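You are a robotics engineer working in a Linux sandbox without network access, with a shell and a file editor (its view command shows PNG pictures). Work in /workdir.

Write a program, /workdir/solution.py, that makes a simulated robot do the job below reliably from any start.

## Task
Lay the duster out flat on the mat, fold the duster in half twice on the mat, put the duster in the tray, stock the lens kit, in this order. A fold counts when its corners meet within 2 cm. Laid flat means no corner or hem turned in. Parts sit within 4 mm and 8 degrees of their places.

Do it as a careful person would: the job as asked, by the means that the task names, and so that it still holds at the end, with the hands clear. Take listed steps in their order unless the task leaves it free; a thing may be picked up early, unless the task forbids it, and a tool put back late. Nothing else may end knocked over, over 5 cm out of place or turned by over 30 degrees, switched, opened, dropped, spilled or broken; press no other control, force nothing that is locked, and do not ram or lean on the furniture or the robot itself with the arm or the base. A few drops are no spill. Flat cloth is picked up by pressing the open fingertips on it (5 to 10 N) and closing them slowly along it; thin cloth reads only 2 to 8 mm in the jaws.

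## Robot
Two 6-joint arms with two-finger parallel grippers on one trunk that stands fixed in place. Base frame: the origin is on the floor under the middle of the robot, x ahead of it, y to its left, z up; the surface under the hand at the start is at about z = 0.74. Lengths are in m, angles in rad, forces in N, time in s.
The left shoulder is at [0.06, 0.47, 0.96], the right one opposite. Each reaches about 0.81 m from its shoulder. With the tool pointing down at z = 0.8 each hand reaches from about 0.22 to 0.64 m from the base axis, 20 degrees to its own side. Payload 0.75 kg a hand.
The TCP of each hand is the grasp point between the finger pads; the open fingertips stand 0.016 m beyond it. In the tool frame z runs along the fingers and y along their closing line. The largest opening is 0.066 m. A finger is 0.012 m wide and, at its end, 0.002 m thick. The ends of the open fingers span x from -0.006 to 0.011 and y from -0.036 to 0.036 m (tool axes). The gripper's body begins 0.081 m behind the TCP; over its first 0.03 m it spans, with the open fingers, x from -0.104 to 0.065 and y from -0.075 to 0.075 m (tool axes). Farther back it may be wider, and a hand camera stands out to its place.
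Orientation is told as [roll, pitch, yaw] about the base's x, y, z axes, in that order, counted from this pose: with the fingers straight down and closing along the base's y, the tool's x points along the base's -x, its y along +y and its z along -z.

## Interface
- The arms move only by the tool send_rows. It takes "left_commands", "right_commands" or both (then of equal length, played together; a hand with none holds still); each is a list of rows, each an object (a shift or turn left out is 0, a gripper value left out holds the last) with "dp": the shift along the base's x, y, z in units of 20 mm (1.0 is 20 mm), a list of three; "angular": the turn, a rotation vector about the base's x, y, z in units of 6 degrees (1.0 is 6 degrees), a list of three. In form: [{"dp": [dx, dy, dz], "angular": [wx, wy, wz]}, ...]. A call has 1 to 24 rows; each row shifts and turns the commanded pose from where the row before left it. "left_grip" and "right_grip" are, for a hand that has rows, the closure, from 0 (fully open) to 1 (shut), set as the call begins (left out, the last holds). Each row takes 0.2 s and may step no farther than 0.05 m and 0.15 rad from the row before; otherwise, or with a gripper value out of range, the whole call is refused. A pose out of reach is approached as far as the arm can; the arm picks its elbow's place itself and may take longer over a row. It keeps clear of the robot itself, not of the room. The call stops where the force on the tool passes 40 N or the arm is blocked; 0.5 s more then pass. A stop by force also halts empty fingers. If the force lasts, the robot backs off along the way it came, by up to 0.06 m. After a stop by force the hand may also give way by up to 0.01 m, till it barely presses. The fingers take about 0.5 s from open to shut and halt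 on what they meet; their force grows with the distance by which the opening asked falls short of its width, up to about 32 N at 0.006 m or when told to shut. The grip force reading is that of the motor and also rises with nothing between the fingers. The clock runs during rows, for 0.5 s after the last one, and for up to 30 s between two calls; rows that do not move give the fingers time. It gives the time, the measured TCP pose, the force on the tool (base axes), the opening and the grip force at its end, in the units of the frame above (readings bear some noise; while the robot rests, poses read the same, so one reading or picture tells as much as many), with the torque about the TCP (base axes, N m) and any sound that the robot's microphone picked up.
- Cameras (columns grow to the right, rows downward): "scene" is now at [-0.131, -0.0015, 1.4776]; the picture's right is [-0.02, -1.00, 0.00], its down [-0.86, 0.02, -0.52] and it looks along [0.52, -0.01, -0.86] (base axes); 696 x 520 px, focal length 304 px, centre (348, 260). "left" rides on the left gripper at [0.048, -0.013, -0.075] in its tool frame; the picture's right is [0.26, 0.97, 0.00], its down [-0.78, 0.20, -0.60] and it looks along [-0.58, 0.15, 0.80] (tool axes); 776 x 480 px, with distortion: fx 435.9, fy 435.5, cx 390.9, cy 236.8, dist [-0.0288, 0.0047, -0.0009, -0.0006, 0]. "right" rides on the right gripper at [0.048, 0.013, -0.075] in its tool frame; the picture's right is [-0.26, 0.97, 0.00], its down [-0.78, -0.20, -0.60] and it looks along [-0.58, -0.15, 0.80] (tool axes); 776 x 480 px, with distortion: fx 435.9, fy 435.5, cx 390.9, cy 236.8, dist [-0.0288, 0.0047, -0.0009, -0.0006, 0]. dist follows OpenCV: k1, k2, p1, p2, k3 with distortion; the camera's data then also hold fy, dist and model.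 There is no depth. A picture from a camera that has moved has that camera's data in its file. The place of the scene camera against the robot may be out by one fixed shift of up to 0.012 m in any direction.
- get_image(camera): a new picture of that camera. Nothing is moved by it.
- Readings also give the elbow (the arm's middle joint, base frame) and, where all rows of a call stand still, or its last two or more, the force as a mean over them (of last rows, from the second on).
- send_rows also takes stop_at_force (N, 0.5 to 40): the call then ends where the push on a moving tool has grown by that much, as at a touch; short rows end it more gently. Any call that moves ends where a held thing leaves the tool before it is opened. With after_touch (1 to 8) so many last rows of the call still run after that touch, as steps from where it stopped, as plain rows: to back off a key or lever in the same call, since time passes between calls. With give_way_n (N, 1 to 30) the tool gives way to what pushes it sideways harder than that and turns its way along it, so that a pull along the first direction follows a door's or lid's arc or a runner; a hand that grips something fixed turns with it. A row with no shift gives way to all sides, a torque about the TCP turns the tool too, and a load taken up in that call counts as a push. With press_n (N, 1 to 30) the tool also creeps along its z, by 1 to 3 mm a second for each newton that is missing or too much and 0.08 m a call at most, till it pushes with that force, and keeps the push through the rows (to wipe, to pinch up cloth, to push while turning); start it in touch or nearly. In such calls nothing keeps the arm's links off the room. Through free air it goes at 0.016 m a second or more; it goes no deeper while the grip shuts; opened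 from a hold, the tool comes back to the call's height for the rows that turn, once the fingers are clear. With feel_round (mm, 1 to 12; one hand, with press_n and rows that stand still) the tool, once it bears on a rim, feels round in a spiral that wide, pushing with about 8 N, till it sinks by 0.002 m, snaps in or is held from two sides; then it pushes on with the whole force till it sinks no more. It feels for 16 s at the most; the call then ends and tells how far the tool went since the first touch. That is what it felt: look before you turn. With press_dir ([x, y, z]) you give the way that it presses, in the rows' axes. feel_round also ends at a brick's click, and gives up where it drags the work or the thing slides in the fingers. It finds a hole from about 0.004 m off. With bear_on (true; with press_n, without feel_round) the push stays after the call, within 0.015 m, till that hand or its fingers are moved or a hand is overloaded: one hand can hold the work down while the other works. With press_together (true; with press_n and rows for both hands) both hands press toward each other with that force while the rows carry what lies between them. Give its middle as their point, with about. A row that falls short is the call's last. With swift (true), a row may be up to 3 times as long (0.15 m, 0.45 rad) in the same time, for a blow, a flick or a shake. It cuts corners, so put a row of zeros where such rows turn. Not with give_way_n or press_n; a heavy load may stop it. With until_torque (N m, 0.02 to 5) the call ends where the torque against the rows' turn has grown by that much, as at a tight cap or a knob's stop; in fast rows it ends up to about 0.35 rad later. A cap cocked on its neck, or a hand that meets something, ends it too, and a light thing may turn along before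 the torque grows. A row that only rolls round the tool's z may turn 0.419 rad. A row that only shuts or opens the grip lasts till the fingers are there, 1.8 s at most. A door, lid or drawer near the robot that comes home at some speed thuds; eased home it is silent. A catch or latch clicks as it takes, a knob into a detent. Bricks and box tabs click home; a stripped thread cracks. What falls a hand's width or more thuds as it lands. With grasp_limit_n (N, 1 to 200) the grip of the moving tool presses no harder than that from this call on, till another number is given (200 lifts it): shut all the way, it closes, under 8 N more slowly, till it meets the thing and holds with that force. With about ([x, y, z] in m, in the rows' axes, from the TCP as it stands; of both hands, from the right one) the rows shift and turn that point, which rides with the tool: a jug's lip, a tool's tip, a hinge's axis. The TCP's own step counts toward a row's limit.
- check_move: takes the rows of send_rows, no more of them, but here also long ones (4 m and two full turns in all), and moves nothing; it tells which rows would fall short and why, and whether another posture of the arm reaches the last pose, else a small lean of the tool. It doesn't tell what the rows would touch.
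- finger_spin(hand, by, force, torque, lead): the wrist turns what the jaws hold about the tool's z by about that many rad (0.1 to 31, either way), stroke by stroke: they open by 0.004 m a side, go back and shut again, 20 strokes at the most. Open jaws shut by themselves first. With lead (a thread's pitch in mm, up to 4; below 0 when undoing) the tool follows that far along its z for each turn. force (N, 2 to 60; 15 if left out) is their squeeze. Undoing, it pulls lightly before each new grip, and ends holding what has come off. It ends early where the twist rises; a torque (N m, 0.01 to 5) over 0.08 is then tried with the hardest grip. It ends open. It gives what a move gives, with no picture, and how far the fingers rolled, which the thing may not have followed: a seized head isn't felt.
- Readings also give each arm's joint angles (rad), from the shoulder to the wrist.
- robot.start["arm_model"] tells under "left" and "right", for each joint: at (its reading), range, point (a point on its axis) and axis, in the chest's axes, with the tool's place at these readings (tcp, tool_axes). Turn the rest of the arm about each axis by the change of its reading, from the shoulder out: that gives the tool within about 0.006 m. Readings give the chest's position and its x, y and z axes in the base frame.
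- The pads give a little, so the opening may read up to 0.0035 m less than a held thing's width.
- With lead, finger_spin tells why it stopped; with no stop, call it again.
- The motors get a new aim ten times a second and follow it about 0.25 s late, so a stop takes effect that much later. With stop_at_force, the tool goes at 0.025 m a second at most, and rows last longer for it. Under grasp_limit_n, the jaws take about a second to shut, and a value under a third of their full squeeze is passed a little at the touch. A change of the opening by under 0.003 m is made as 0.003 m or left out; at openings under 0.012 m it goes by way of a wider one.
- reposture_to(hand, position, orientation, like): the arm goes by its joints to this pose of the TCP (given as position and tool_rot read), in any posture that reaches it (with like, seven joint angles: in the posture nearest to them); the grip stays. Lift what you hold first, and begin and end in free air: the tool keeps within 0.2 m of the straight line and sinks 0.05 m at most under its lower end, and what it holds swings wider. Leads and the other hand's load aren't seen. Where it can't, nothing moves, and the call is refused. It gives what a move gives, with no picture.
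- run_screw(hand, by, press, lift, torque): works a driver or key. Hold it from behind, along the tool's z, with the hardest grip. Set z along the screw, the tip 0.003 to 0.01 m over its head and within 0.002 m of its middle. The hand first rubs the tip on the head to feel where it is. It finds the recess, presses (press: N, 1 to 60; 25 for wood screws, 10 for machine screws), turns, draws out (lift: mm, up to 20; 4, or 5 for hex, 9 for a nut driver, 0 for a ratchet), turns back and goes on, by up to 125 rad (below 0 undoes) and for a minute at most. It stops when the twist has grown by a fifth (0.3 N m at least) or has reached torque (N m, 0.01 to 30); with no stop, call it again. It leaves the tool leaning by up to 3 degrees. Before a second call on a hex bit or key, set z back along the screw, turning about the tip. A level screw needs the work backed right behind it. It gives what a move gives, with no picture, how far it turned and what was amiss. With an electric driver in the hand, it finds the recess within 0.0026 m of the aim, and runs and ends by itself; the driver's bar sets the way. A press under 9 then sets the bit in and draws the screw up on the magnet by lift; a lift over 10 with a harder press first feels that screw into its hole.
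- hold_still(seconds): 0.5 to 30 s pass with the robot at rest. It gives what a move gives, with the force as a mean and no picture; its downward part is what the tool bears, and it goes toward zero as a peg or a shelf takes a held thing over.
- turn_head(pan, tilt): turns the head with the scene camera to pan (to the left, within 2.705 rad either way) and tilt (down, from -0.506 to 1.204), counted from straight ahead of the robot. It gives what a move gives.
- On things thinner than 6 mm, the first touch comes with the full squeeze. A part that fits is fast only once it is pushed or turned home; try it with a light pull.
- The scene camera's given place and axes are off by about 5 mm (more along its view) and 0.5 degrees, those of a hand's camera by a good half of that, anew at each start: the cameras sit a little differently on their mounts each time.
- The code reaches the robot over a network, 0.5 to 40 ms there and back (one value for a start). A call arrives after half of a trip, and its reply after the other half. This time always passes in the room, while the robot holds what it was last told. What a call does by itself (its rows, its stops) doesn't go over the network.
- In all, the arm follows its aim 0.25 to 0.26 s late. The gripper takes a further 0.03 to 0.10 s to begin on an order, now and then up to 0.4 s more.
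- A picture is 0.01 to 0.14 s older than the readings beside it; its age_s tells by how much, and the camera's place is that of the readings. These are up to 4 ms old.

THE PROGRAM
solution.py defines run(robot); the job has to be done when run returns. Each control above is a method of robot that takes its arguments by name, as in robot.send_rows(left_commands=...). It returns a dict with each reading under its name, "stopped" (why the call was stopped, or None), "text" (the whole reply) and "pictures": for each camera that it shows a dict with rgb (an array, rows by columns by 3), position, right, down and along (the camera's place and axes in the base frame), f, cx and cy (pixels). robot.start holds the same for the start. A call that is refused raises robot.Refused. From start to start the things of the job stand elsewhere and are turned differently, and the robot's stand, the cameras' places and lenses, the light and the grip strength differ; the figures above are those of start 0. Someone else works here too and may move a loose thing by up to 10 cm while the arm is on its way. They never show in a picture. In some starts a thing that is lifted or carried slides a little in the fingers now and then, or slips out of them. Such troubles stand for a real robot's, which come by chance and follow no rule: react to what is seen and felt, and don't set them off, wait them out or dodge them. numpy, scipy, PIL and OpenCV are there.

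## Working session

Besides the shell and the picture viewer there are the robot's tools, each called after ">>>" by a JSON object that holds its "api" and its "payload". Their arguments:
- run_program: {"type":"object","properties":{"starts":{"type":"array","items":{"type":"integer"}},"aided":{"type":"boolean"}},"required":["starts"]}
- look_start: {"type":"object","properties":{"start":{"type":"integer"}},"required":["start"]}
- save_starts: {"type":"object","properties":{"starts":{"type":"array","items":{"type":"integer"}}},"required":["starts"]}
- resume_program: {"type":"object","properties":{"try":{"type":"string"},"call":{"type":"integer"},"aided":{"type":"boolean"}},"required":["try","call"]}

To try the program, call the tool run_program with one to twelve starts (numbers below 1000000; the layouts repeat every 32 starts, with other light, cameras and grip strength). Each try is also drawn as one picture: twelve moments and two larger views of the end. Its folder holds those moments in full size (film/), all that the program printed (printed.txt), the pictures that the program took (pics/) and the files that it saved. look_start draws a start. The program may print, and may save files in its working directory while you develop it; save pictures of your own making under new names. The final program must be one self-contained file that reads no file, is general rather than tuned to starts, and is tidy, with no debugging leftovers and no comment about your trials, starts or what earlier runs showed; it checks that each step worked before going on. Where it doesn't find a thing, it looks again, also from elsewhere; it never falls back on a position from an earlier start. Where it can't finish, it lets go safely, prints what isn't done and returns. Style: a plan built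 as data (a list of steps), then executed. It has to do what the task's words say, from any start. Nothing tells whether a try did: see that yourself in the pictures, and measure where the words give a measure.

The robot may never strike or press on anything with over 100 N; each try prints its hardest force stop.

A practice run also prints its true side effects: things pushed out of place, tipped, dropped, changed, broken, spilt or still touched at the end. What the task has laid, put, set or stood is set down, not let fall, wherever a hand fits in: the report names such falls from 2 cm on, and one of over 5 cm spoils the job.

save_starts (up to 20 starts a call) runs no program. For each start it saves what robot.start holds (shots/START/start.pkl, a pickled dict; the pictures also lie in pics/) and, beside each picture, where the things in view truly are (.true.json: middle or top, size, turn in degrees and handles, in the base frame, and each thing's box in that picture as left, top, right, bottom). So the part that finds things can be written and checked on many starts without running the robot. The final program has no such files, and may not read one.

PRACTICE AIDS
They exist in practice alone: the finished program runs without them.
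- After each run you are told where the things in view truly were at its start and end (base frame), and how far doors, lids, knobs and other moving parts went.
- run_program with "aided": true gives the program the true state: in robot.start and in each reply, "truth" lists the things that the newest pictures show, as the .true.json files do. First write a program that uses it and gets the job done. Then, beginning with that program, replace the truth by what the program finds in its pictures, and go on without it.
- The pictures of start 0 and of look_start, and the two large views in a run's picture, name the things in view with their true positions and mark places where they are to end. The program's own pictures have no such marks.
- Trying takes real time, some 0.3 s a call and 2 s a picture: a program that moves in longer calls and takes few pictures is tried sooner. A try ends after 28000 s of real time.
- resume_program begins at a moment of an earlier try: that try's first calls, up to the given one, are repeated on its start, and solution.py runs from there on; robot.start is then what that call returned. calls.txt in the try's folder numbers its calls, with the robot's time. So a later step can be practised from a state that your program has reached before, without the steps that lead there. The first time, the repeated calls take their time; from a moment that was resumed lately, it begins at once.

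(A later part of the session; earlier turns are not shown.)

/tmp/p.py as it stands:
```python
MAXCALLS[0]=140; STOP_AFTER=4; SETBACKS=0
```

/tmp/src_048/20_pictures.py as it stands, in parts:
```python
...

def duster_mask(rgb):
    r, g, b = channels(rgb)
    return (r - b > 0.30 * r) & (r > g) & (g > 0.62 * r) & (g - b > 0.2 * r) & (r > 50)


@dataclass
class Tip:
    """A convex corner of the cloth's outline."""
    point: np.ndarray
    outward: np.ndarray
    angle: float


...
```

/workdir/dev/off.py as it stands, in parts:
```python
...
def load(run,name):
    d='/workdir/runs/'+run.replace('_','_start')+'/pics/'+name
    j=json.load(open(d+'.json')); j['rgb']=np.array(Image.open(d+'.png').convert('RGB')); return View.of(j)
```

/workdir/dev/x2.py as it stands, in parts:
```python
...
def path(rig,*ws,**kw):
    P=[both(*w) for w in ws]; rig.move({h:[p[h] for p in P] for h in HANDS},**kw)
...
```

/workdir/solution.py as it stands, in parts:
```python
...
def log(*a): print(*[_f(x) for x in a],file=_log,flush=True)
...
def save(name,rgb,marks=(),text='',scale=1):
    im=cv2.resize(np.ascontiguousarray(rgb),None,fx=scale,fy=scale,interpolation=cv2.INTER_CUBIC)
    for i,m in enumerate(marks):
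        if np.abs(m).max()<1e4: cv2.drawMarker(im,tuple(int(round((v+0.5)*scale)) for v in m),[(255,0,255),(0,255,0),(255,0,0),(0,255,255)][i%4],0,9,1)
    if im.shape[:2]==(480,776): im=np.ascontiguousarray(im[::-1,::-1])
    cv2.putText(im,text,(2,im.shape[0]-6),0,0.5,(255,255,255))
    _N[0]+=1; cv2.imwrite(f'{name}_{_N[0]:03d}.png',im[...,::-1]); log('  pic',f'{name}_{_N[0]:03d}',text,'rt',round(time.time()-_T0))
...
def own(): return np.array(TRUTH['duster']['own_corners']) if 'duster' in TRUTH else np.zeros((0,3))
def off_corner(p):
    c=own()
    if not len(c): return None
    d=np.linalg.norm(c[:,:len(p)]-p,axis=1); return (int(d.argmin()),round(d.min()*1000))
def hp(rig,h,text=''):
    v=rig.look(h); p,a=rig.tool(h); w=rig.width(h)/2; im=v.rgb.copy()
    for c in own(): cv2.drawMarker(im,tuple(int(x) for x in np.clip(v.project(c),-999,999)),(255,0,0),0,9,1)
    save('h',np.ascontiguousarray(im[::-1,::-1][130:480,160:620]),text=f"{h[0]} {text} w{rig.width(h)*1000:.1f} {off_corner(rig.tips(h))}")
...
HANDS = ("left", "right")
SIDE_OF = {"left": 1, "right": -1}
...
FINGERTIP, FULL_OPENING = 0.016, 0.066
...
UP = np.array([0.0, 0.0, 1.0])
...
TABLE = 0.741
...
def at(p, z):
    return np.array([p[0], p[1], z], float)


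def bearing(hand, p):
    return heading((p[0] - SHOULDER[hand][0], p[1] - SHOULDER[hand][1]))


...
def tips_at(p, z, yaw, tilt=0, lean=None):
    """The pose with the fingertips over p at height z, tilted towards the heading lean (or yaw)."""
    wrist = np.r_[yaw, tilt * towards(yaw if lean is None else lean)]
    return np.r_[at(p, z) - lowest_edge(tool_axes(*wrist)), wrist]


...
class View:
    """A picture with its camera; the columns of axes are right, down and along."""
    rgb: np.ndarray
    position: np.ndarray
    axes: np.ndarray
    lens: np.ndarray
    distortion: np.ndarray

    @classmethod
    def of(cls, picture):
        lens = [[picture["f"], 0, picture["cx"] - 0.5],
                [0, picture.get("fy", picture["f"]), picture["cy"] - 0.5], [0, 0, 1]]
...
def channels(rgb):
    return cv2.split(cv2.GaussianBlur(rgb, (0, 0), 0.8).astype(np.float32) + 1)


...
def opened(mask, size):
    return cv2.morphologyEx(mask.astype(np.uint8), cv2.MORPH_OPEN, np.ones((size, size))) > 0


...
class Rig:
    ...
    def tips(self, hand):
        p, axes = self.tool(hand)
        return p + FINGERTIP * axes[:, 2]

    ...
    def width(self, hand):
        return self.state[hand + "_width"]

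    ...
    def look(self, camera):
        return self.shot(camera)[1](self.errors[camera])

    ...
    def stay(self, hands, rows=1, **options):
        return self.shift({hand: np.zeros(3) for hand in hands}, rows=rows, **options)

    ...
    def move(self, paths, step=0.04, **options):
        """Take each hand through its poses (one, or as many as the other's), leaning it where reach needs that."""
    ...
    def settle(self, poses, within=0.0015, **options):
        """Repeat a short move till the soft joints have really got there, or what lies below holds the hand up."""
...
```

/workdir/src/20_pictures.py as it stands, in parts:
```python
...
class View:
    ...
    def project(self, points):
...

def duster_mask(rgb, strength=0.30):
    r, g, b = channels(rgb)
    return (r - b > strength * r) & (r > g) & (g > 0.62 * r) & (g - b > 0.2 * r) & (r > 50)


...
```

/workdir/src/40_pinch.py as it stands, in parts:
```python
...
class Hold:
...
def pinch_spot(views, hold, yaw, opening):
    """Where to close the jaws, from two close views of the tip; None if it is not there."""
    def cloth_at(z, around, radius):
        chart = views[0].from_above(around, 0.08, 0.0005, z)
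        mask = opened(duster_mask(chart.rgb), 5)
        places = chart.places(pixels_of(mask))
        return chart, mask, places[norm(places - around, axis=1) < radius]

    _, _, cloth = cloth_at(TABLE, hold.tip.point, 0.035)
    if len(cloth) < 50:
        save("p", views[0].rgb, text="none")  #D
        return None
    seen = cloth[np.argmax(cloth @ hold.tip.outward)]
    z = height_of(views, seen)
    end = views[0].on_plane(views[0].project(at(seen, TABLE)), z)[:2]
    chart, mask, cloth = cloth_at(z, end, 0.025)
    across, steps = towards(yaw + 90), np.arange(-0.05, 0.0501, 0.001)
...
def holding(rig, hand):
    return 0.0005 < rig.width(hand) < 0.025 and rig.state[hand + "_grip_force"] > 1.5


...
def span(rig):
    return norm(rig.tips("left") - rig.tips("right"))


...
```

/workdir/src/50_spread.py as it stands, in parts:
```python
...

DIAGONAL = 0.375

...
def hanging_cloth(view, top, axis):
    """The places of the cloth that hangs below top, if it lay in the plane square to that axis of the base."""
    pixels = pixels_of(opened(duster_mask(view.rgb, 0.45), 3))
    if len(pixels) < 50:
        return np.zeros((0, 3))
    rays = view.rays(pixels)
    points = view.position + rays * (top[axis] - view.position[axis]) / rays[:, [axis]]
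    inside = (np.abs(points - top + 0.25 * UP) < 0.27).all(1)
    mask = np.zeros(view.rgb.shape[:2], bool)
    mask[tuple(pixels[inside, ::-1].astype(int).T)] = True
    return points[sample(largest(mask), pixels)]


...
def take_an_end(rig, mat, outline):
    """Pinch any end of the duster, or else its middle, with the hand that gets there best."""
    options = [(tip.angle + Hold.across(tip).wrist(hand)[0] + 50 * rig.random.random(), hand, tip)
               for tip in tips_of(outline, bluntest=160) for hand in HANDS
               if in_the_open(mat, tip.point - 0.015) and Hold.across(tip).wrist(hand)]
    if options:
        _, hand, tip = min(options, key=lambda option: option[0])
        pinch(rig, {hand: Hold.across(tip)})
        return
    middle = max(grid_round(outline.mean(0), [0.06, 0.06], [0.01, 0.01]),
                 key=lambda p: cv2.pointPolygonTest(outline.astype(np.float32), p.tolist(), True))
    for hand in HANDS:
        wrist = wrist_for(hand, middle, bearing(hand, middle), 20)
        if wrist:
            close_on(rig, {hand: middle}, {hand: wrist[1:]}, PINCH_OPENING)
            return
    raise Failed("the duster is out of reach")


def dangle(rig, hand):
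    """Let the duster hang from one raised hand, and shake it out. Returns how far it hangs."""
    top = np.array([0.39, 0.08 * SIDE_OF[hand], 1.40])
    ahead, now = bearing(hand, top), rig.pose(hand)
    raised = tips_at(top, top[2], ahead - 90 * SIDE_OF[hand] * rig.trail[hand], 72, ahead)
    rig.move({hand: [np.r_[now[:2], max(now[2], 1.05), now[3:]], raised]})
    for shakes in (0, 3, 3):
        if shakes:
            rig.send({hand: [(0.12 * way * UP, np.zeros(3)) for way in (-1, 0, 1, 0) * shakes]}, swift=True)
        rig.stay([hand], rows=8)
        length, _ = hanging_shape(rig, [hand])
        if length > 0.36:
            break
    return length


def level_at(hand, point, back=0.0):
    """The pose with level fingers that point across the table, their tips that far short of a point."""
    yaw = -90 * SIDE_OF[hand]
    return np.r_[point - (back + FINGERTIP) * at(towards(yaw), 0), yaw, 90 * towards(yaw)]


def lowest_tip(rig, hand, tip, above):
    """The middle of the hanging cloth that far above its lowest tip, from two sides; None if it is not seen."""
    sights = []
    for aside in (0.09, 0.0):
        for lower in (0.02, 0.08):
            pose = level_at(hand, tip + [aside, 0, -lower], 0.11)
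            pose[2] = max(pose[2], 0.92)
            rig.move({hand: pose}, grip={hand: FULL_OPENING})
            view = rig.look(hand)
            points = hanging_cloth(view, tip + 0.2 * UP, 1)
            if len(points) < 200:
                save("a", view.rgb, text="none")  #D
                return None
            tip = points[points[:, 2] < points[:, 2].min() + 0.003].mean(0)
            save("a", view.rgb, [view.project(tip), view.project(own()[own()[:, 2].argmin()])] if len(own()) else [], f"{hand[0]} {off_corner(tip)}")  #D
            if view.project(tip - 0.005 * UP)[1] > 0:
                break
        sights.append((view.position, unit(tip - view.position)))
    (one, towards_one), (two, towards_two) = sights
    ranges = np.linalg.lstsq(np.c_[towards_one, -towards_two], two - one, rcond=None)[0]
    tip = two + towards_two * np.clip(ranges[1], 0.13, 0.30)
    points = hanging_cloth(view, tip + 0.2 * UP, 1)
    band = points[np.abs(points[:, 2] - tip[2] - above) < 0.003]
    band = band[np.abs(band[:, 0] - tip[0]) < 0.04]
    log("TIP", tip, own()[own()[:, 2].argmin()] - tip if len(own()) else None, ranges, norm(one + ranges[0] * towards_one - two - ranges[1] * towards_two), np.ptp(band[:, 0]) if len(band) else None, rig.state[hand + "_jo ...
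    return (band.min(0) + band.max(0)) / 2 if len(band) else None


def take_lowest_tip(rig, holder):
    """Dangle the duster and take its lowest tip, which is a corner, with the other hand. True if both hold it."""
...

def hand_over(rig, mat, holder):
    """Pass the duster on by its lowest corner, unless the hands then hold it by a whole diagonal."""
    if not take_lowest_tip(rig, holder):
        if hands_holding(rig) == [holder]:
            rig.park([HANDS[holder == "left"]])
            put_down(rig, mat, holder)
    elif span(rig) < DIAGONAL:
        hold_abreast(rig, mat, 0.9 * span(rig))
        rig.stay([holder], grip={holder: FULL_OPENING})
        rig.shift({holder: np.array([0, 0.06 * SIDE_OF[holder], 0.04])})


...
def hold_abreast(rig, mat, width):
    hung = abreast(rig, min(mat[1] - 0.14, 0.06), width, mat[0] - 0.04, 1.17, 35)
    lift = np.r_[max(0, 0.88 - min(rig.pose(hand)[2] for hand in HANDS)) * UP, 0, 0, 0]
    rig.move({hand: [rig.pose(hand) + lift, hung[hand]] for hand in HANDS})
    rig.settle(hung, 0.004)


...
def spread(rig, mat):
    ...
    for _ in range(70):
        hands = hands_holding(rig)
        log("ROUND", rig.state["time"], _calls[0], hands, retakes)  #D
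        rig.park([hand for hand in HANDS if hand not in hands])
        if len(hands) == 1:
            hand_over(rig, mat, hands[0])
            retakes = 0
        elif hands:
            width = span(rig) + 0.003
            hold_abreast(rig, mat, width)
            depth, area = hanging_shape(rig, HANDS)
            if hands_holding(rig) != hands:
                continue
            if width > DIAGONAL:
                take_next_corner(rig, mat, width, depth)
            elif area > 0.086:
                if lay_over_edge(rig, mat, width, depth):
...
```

View /workdir/pics/a.png

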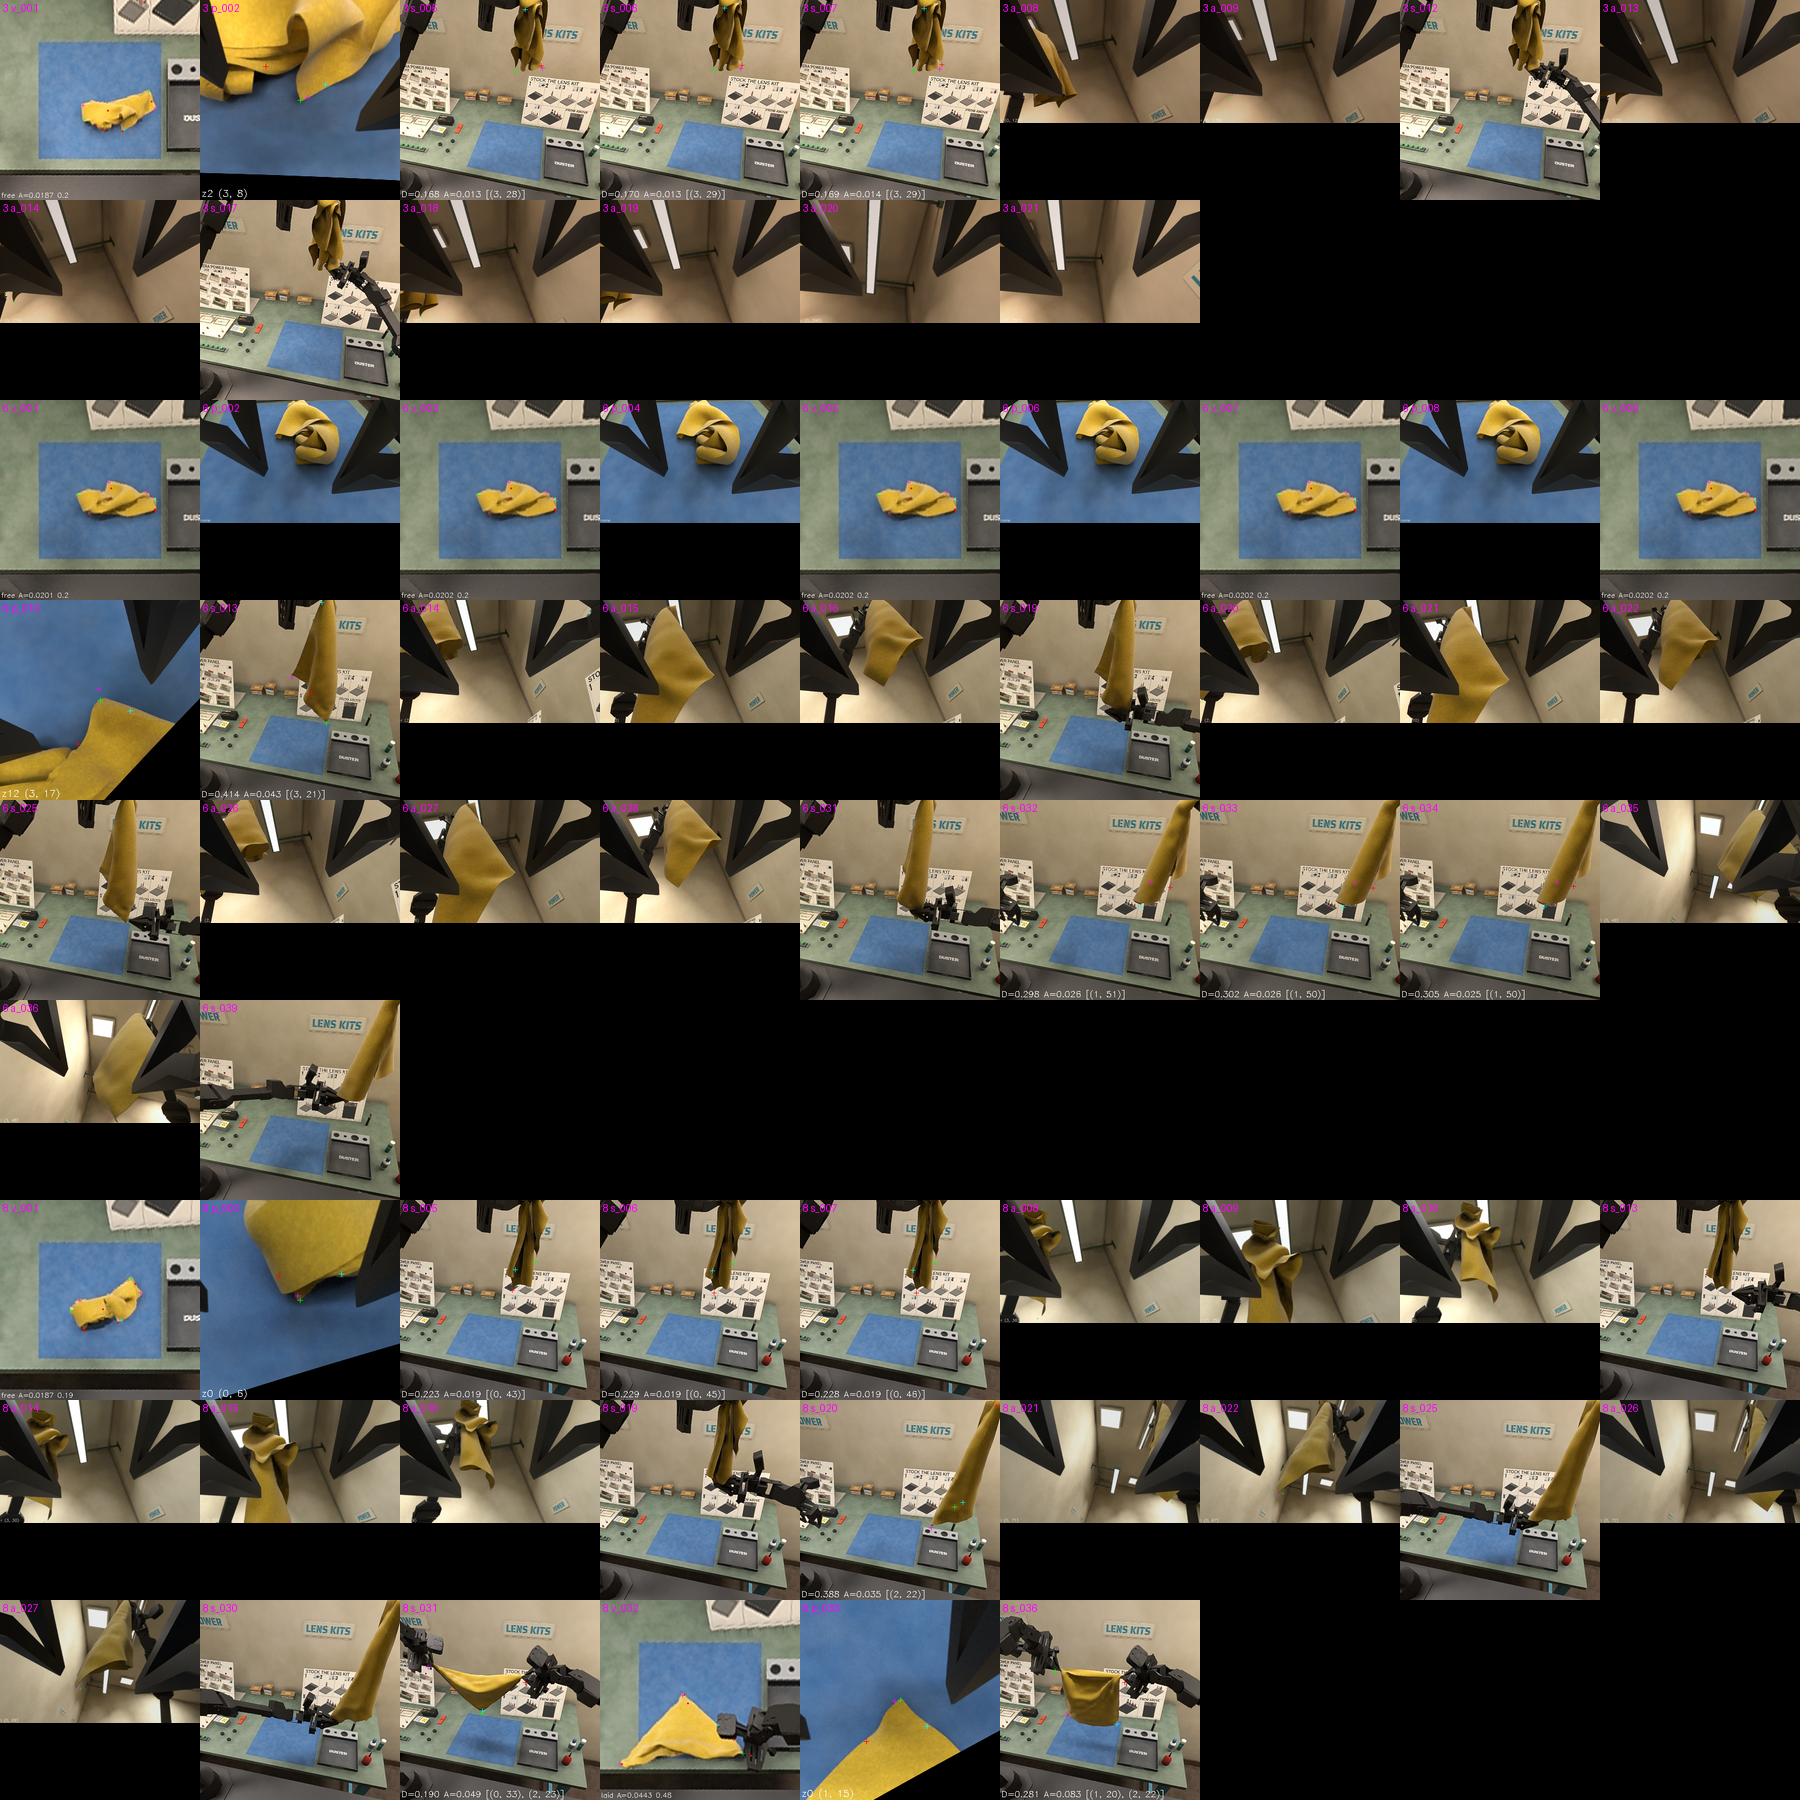

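```bash
cd /workdir; cat > dev/air.py <<'E'
import sys,glob,json,cv2,numpy as np
sys.path.insert(0,'/workdir')
import os; os.chdir('/tmp')
from solution import *
os.chdir('/workdir')
ims=[]
for d in sorted(glob.glob(f'runs/{sys.argv[1]}_start*')):
    got={'left':[], 'right':[]}
    for f in sorted(glob.glob(d+'/pics/*_left.json')+glob.glob(d+'/pics/*_right.json')):
        j=json.load(open(f))
        if j['along'][2]>0.4 and 0.12<abs(j['position'][1]-0.0)<0.25 and abs(j['position'][0]-0.38)<0.04: got[f.split('_')[-1][:-5]].append(f)
    for h in got:
        if got[h]:
            rgb=cv2.imread(got[h][0].replace('.json','.png'))[...,::-1]
            r,g,b=channels(rgb); y=(g-b)/(g+b+20)
            lit=g>45; base=np.median(y[lit])
            m=opened((y>base+0.13)&(r>g*0.98),3)
            v=np.clip((y-base)*600+60,0,255).astype(np.uint8); v=np.dstack([v,v,v]); v[m&~(cv2.erode(m.astype(np.uint8),np.ones((7,7)))>0)]=(255,0,0)
            im=np.hstack([rgb[::-1,::-1],v[::-1,::-1]]); im=cv2.resize(im,(600,186),interpolation=cv2.INTER_AREA); cv2.putText(im,f'{d[-7:]} {h[0]} {base:.2f}',(2,180),0,0.45,(0,255,255)); ims.append(im)
while len(ims)%3: ims.append(ims[0]*0)
cv2.imwrite('pics/a.png',np.vstack([np.hstack(ims[i:i+3]) for i in range(0,len(ims),3)])[...,::-1])
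E
python3 dev/air.py 069
```

```text
(no output)
```

View /workdir/pics/a.png

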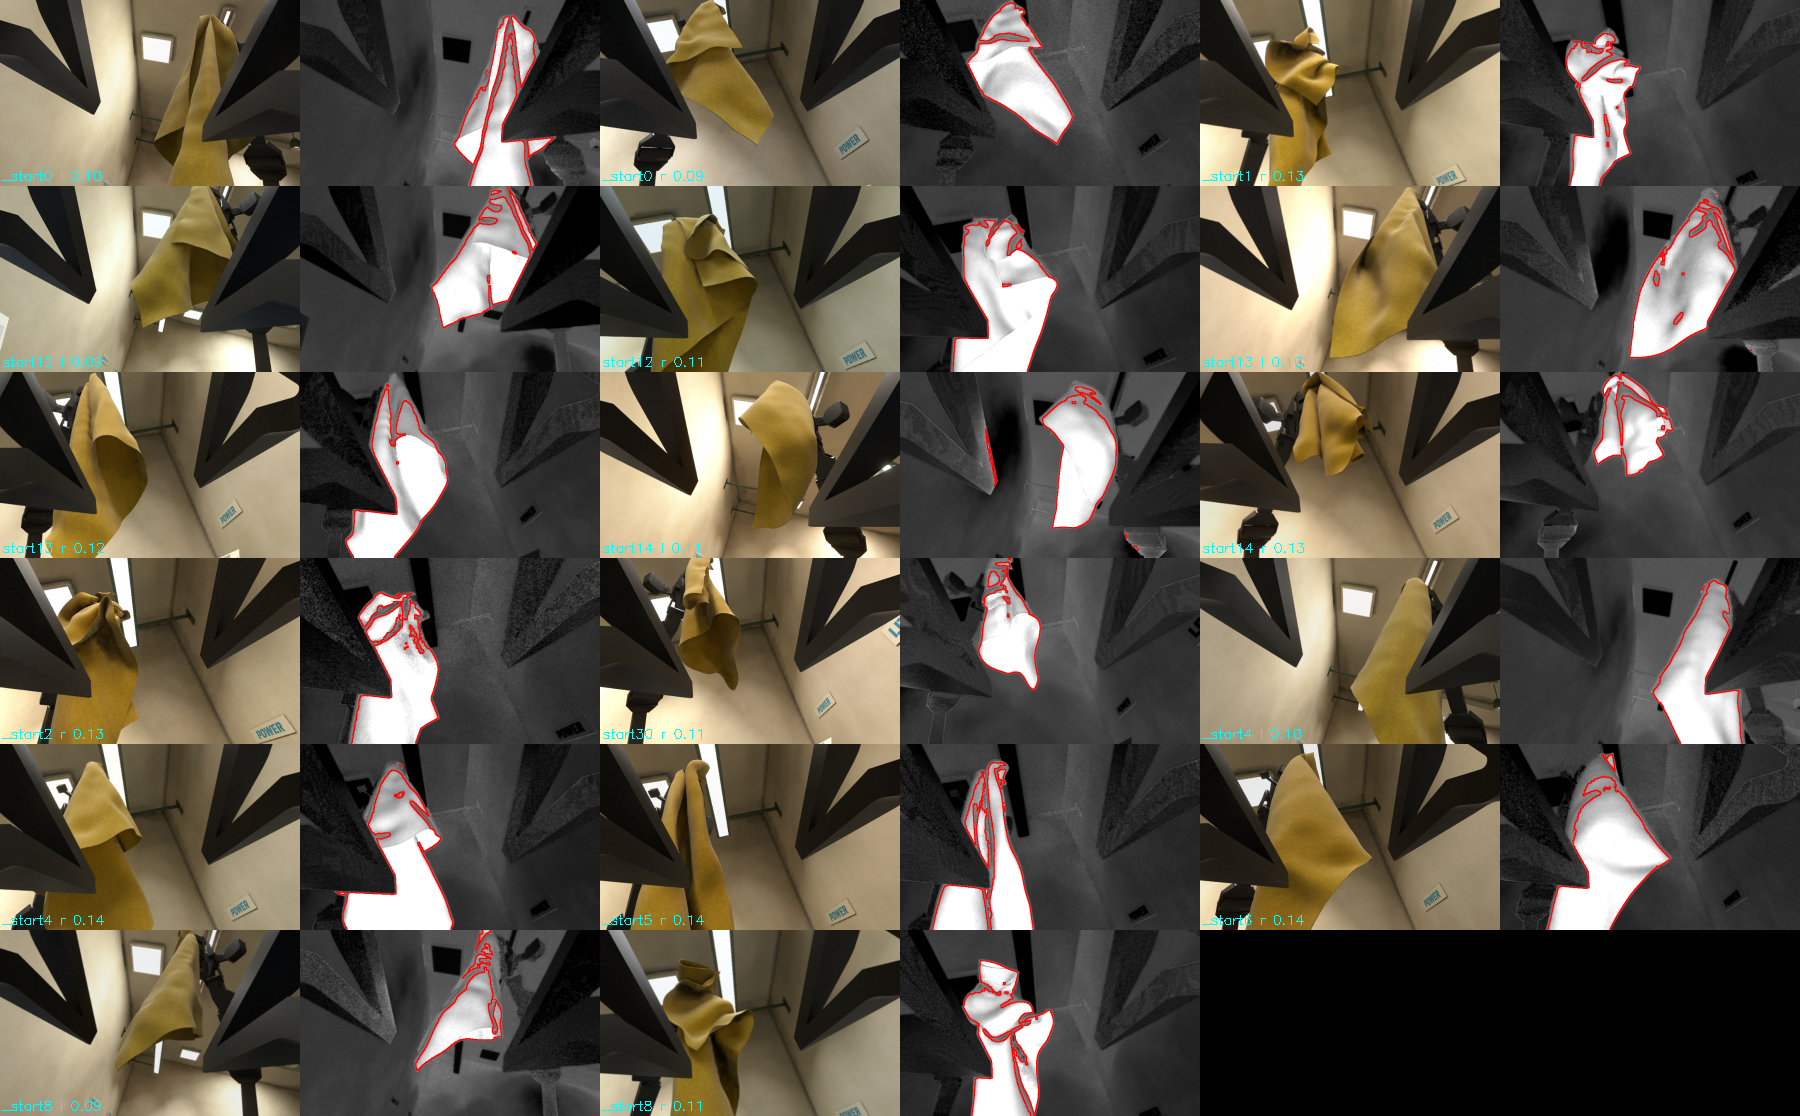

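```bash
cd /workdir; for s in 1 13 14 5; do grep -B3 -A3 -E '^AIR \w+ 0.00(09|19|17|25) ([0-9]|1[0-9]|21)\.' runs/069_start$s/log.txt | grep -v pic | sed -E 's/F\[[^]]*\]//g' | cut -c1-170; echo; done | head -50; grep -h -B2 '^PINCH' runs/069_*/log.txt | grep '^  >' | sed -E 's/.* w/w/' | tr '\n' ' '
```

```text
  > 69 87.6 r [0.367, 0.14, 1.252] [90, 8, 106]  w0.0009/0.3  
AIR right 0.0009 0.3 [3, 111] [-0.024, -0.106, 0.024] 0.1757
  > 72 89.0 r [0.37, 0.002, 1.264] [90, 0, 91]  w0.066/0.0  
  > 73 90.6 r [0.482, -0.063, 1.136] [90, 0, 90]  w0.066/0.0  
--
  > 85 103.8 r [0.364, 0.036, 1.201] [90, 0, 90]  w0.0019/11.5  
AIR right 0.0019 11.5 [2, 54] [0.008, -0.041, -0.034] 0.2101
  > 88 107.2 l [0.411, 0.233, 1.184] [-88, 30, -18]  w0.0025/32.7 r [0.414, 0.046, 1.181] [88, 32, 49]  w0.0019/11.3  
  > 89 108.2 l [0.414, 0.239, 1.184] [-86, 30, -18]  w0.0025/32.8 r [0.415, 0.046, 1.179] [87, 34, 48]  w0.0019/11.5  
  > 90 109.3 l [0.414, 0.24, 1.183] [-86, 29, -19]  w0.066/0.0  

  > 71 100.8 l [0.417, -0.014, 1.04] [-90, 0, -90]  w0.0019/6.2  
AIR left 0.0019 6.2 [0, 22] [-0.003, 0.016, -0.015] 0.3744
  > 74 104.7 l [0.419, 0.377, 1.184] [-88, 32, -9]  w0.0019/5.8 r [0.416, 0.036, 1.185] [87, 36, 47]  w0.0015/26.9  
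  > 75 105.6 l [0.418, 0.384, 1.19] [-88, 35, -8]  w0.0019/6.2 r [0.415, 0.048, 1.178] [87, 33, 48]  w0.0015/27.0  
  > 76 106.3 l [0.417, 0.384, 1.184] [-87, 34, -8]  w0.0019/7.3 r [0.417, 0.049, 1.182] [87, 33, 48]  w0.0015/26.5  

  > 69 87.6 r [0.385, 0.126, 1.22] [90, 3, 95]  w0.0017/18.1  
AIR right 0.0017 18.1 [2, 24] [-0.001, 0.024, -0.001] 0.2031
  > 72 91.2 l [0.417, 0.219, 1.188] [-88, 29, -19]  w0.0022/19.7 r [0.418, 0.042, 1.173] [88, 31, 46]  w0.0017/17.9  
  > 73 92.1 l [0.417, 0.223, 1.184] [-87, 29, -19]  w0.0022/20.3 r [0.418, 0.037, 1.181] [88, 33, 46]  w0.0017/18.2  
  > 74 93.2 l [0.418, 0.225, 1.184] [-87, 29, -19]  w0.066/0.1  

  > 55 71.4 r [0.38, 0.044, 1.132] [90, -1, 90]  w0.0025/21.8  
AIR right 0.0025 21.8 [0, 30] [0.007, -0.003, -0.029] 0.2861
  > 58 75.1 l [0.413, 0.308, 1.187] [86, 32, -15]  w0.0025/22.3 r [0.416, 0.045, 1.168] [88, 31, 46]  w0.0025/21.8  
  > 59 75.8 l [0.412, 0.31, 1.183] [88, 32, -14]  w0.0025/22.2 r [0.413, 0.046, 1.183] [87, 33, 47]  w0.0025/21.5  
  > 60 76.6 l [0.41, 0.307, 1.183] [87, 32, -14]  w0.0025/22.0 r [0.411, 0.044, 1.184] [87, 33, 47]  w0.0025/21.5  

w0.0018/29.1   w0.0025/33.5   w0.0018/29.1   w0.0023/2.8   w0.0019/20.3   w0.0025/33.1   w0.0015/33.3   w0.003/5.7   w0.0023/32.6   w0.002/32.7   w0.002/33.0   w0.0026/22.2   w0.0014/33.1   w0.0034/33.1   w0.0024/9.7   
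```

```bash
cd /workdir; python3 - <<'E'
def sub(f,a,b):
    s=open(f).read(); assert s.count(a)==1,(f,a,s.count(a)); open(f,'w').write(s.replace(a,b))
def between(f,a,b,new):
    s=open(f).read(); i=s.index(a); j=s.index(b,i); open(f,'w').write(s[:i]+new+s[j:])
sub('src/20_pictures.py','''def duster_mask(rgb, strength=0.30):
    r, g, b = channels(rgb)
    return (r - b > strength * r) & (r > g) & (g > 0.62 * r) & (g - b > 0.2 * r) & (r > 50)
''','''def duster_mask(rgb):
    r, g, b = channels(rgb)
    return (r - b > 0.30 * r) & (r > g) & (g > 0.62 * r) & (g - b > 0.2 * r) & (r > 50)


def yellower_than_walls(rgb):
    """The duster against the room, whose walls take on the camera's colour cast."""
    r, g, b = channels(rgb)
    yellow = (g - b) / (g + b + 20)
    warm = (r > 0.98 * g) & (g > 0.62 * r)
    return warm & (yellow > np.percentile(yellow[warm & (g > 45)], 35) + 0.12)
''')
f='src/50_spread.py'
sub(f,'opened(duster_mask(view.rgb, 0.45), 3)','opened(yellower_than_walls(view.rgb), 3)')
sub(f,'DIAGONAL = 0.375','DIAGONAL = 0.355')
sub(f,'+ 50 * rig.random.random()','+ 120 * rig.random.random()')
between(f,'def dangle(','def level_at(','''def dangle(rig, hand, roll):
    """Let the duster hang from one raised hand, leaving its jaws that far round from the top."""
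    top = np.array([0.39, 0.08 * SIDE_OF[hand], 1.40])
    ahead, now = bearing(hand, top), rig.pose(hand)
    raised = tips_at(top, top[2], ahead - SIDE_OF[hand] * roll + 90 * (1 - rig.trail[hand]), 72, ahead)
    rig.move({hand: [np.r_[now[:2], max(now[2], 1.05), now[3:]], raised]})
    rig.stay([hand], rows=8)


''')
between(f,'def lowest_tip(','def hand_over(','''def lowest_of(points):
    return points[points[:, 2] < points[:, 2].min() + 0.003].mean(0)


def band_of(points, tip, above):
    """The middle of the hanging cloth that far above its tip."""
    band = points[(np.abs(points[:, 2] - tip[2] - above) < 0.003) & (norm(points - tip, axis=1) < above + 0.04)]
    return (band.min(0) + band.max(0)) / 2 if len(band) else tip + above * UP


def lowest_corner(rig, hand, top, above):
    """Where to take the cloth that hangs from top, that far above its lowest tip; None if it is not seen.

    The scene camera tells how far across it is, the hand's camera how far ahead and how high.
    """
    scene = rig.look("scene")
    frontal = hanging_cloth(scene, top, 0)
    if len(frontal) < 100:
        return None
    tip = lowest_of(frontal)
    save("s", scene.rgb[0:360, 170:530], [scene.project(c) - [170, 0] for c in [tip, *own()[np.argsort(own()[:, 2])[:1]]]], f"D={top[2] - tip[2]:.3f} {[off_corner(top)]}")  #D
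    for back, lower in [(0.15, 0.04), (0.08, 0.02), (0.08, 0.02)]:
        pose = level_at(hand, at(tip, max(tip[2] - lower, 0.92)), back)
        rig.move({hand: pose}, grip={hand: FULL_OPENING})
        view = rig.look(hand)
        sideways = hanging_cloth(view, tip + 0.2 * UP, 1)
        if len(sideways) < 200:
            save("a", view.rgb, text="none")  #D
            return None
        before, tip = tip, lowest_of(sideways)
        frontal = hanging_cloth(scene, np.r_[tip[0], top[1:]], 0)
        tip[1] = lowest_of(frontal)[1]
        save("a", view.rgb, [view.project(tip), view.project(own()[own()[:, 2].argmin()])] if len(own()) else [], f"{hand[0]} {off_corner(tip)}")  #D
        if back < 0.1 and norm(tip - before) < 0.015:
            break
    across = band_of(frontal, lowest_of(frontal), above)[1]
    sideways = hanging_cloth(view, tip + 0.2 * UP, 1)
    tip = lowest_of(sideways)
    spot = band_of(sideways, tip, above)
    log("TIP", tip, own()[own()[:, 2].argmin()] - tip if len(own()) else None, "dz", lowest_of(frontal)[2] - tip[2], "band", spot[0] - tip[0], across - tip[1])  #D
    return np.array([spot[0], across, spot[2]])


def take_lowest_corner(rig, holder):
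    """Dangle the duster and take its lowest tip, which is a corner, with the other hand. True if both hold it."""
    taker = HANDS[holder == "left"]
    rig.trail[taker] = 1
    for roll, above in [(90, 0.02), (125, 0.025), (70, 0.03), (150, 0.035)]:
        dangle(rig, holder, roll)
        if not holding(rig, holder):
            break
        spot = lowest_corner(rig, taker, rig.tips(holder), above)
        if spot is not None:
            rig.settle({taker: level_at(taker, spot, 0.05)}, 0.004)
            rig.move({taker: level_at(taker, spot, -0.014)}, step=0.015)
            rig.settle({taker: level_at(taker, spot, -0.014)}, 0.004)
            rig.stay([taker], grip={taker: 0}, grasp_limit_n=200)
            rig.stay([taker], rows=2)
            hp(rig, taker, "air"); log("AIR", taker, rig.width(taker), rig.state[taker + "_grip_force"], off_corner(rig.tips(taker)), (own()[off_corner(rig.tips(taker))[0]] - rig.tips(taker)) if len(own()) else None, span(rig))  #D
            if holding(rig, taker):
                return holding(rig, holder)
            rig.move({taker: level_at(taker, spot, 0.2)}, grip={taker: FULL_OPENING})
    return False


''')
sub(f,'if not take_lowest_tip(rig, holder):','if not take_lowest_corner(rig, holder):')
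sub(f,'width = span(rig) + 0.003','width = span(rig) + (0.008 if span(rig) > DIAGONAL else -0.003)')
sub(f,'''        hold_abreast(rig, mat, 0.9 * span(rig))''','''        hold_abreast(rig, mat, 0.9 * span(rig))''')
sub(f,'''    rig.move({hand: [rig.pose(hand) + lift, hung[hand]] for hand in HANDS})
    rig.settle(hung, 0.004)''','''    rig.move({hand: [rig.pose(hand) + lift, hung[hand]] for hand in HANDS})
    rig.move(hung)''')
sub('src/40_pinch.py','return 0.0005 < rig.width(hand)','return 0.0002 < rig.width(hand)')
sub('src/40_pinch.py','cloth_at(TABLE, hold.tip.point, 0.035)','cloth_at(TABLE, hold.tip.point, 0.035 if hold.offset is not None else 0.05)')
E
grep -n "hp(rig" src/*.py | cut -c1-140; cat > /tmp/t.py <<'E'
import sys,glob,json,cv2,numpy as np,os
sys.path.insert(0,'/workdir'); os.chdir('/tmp')
from solution import *
os.chdir('/workdir'); ims=[]
for d in sorted(glob.glob('runs/069_start*')):
    fs=sorted(glob.glob(d+'/pics/*_scene.png'))
    for f in fs[4:6:1][-1:]+fs[-1:]:
        rgb=np.ascontiguousarray(cv2.imread(f)[...,::-1]); m=opened(yellower_than_walls(rgb),3)
        rgb[m&~(cv2.erode(m.astype(np.uint8),np.ones((3,3)))>0)]=(255,0,255); ims.append(rgb[0:330,200:500])
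cv2.imwrite('pics/a.png',np.vstack([np.hstack(ims[i:i+6]) for i in range(0,24,6)])[...,::-1])
E
echo "MAXCALLS[0]=620; STOP_AFTER=4; SETBACKS=0" > /tmp/p.py; ./build.sh /tmp/p.py; python3 /tmp/t.py
```

```text
src/05_dev.py:40:def hp(rig,h,text=''):
src/40_pinch.py:158:    for hand in hands: hp(rig, hand)  #D
src/40_pinch.py:164:    for hand in hands: hp(rig, hand); log("SHUT", _calls[0], hand, rig.width(hand), rig.state[hand + "_grip_force"], rig
src/40_pinch.py:178:    for hand in spots: hp(rig, hand)  #D
src/40_pinch.py:184:    for hand in spots: hp(rig, hand); log("PINCH", hand, opening, wrists[hand], rig.width(hand), off_corner(rig.tips(han
src/50_spread.py:154:            hp(rig, taker, "air"); log("AIR", taker, rig.width(taker), rig.state[taker + "_grip_force"], off_corner(rig

built
```

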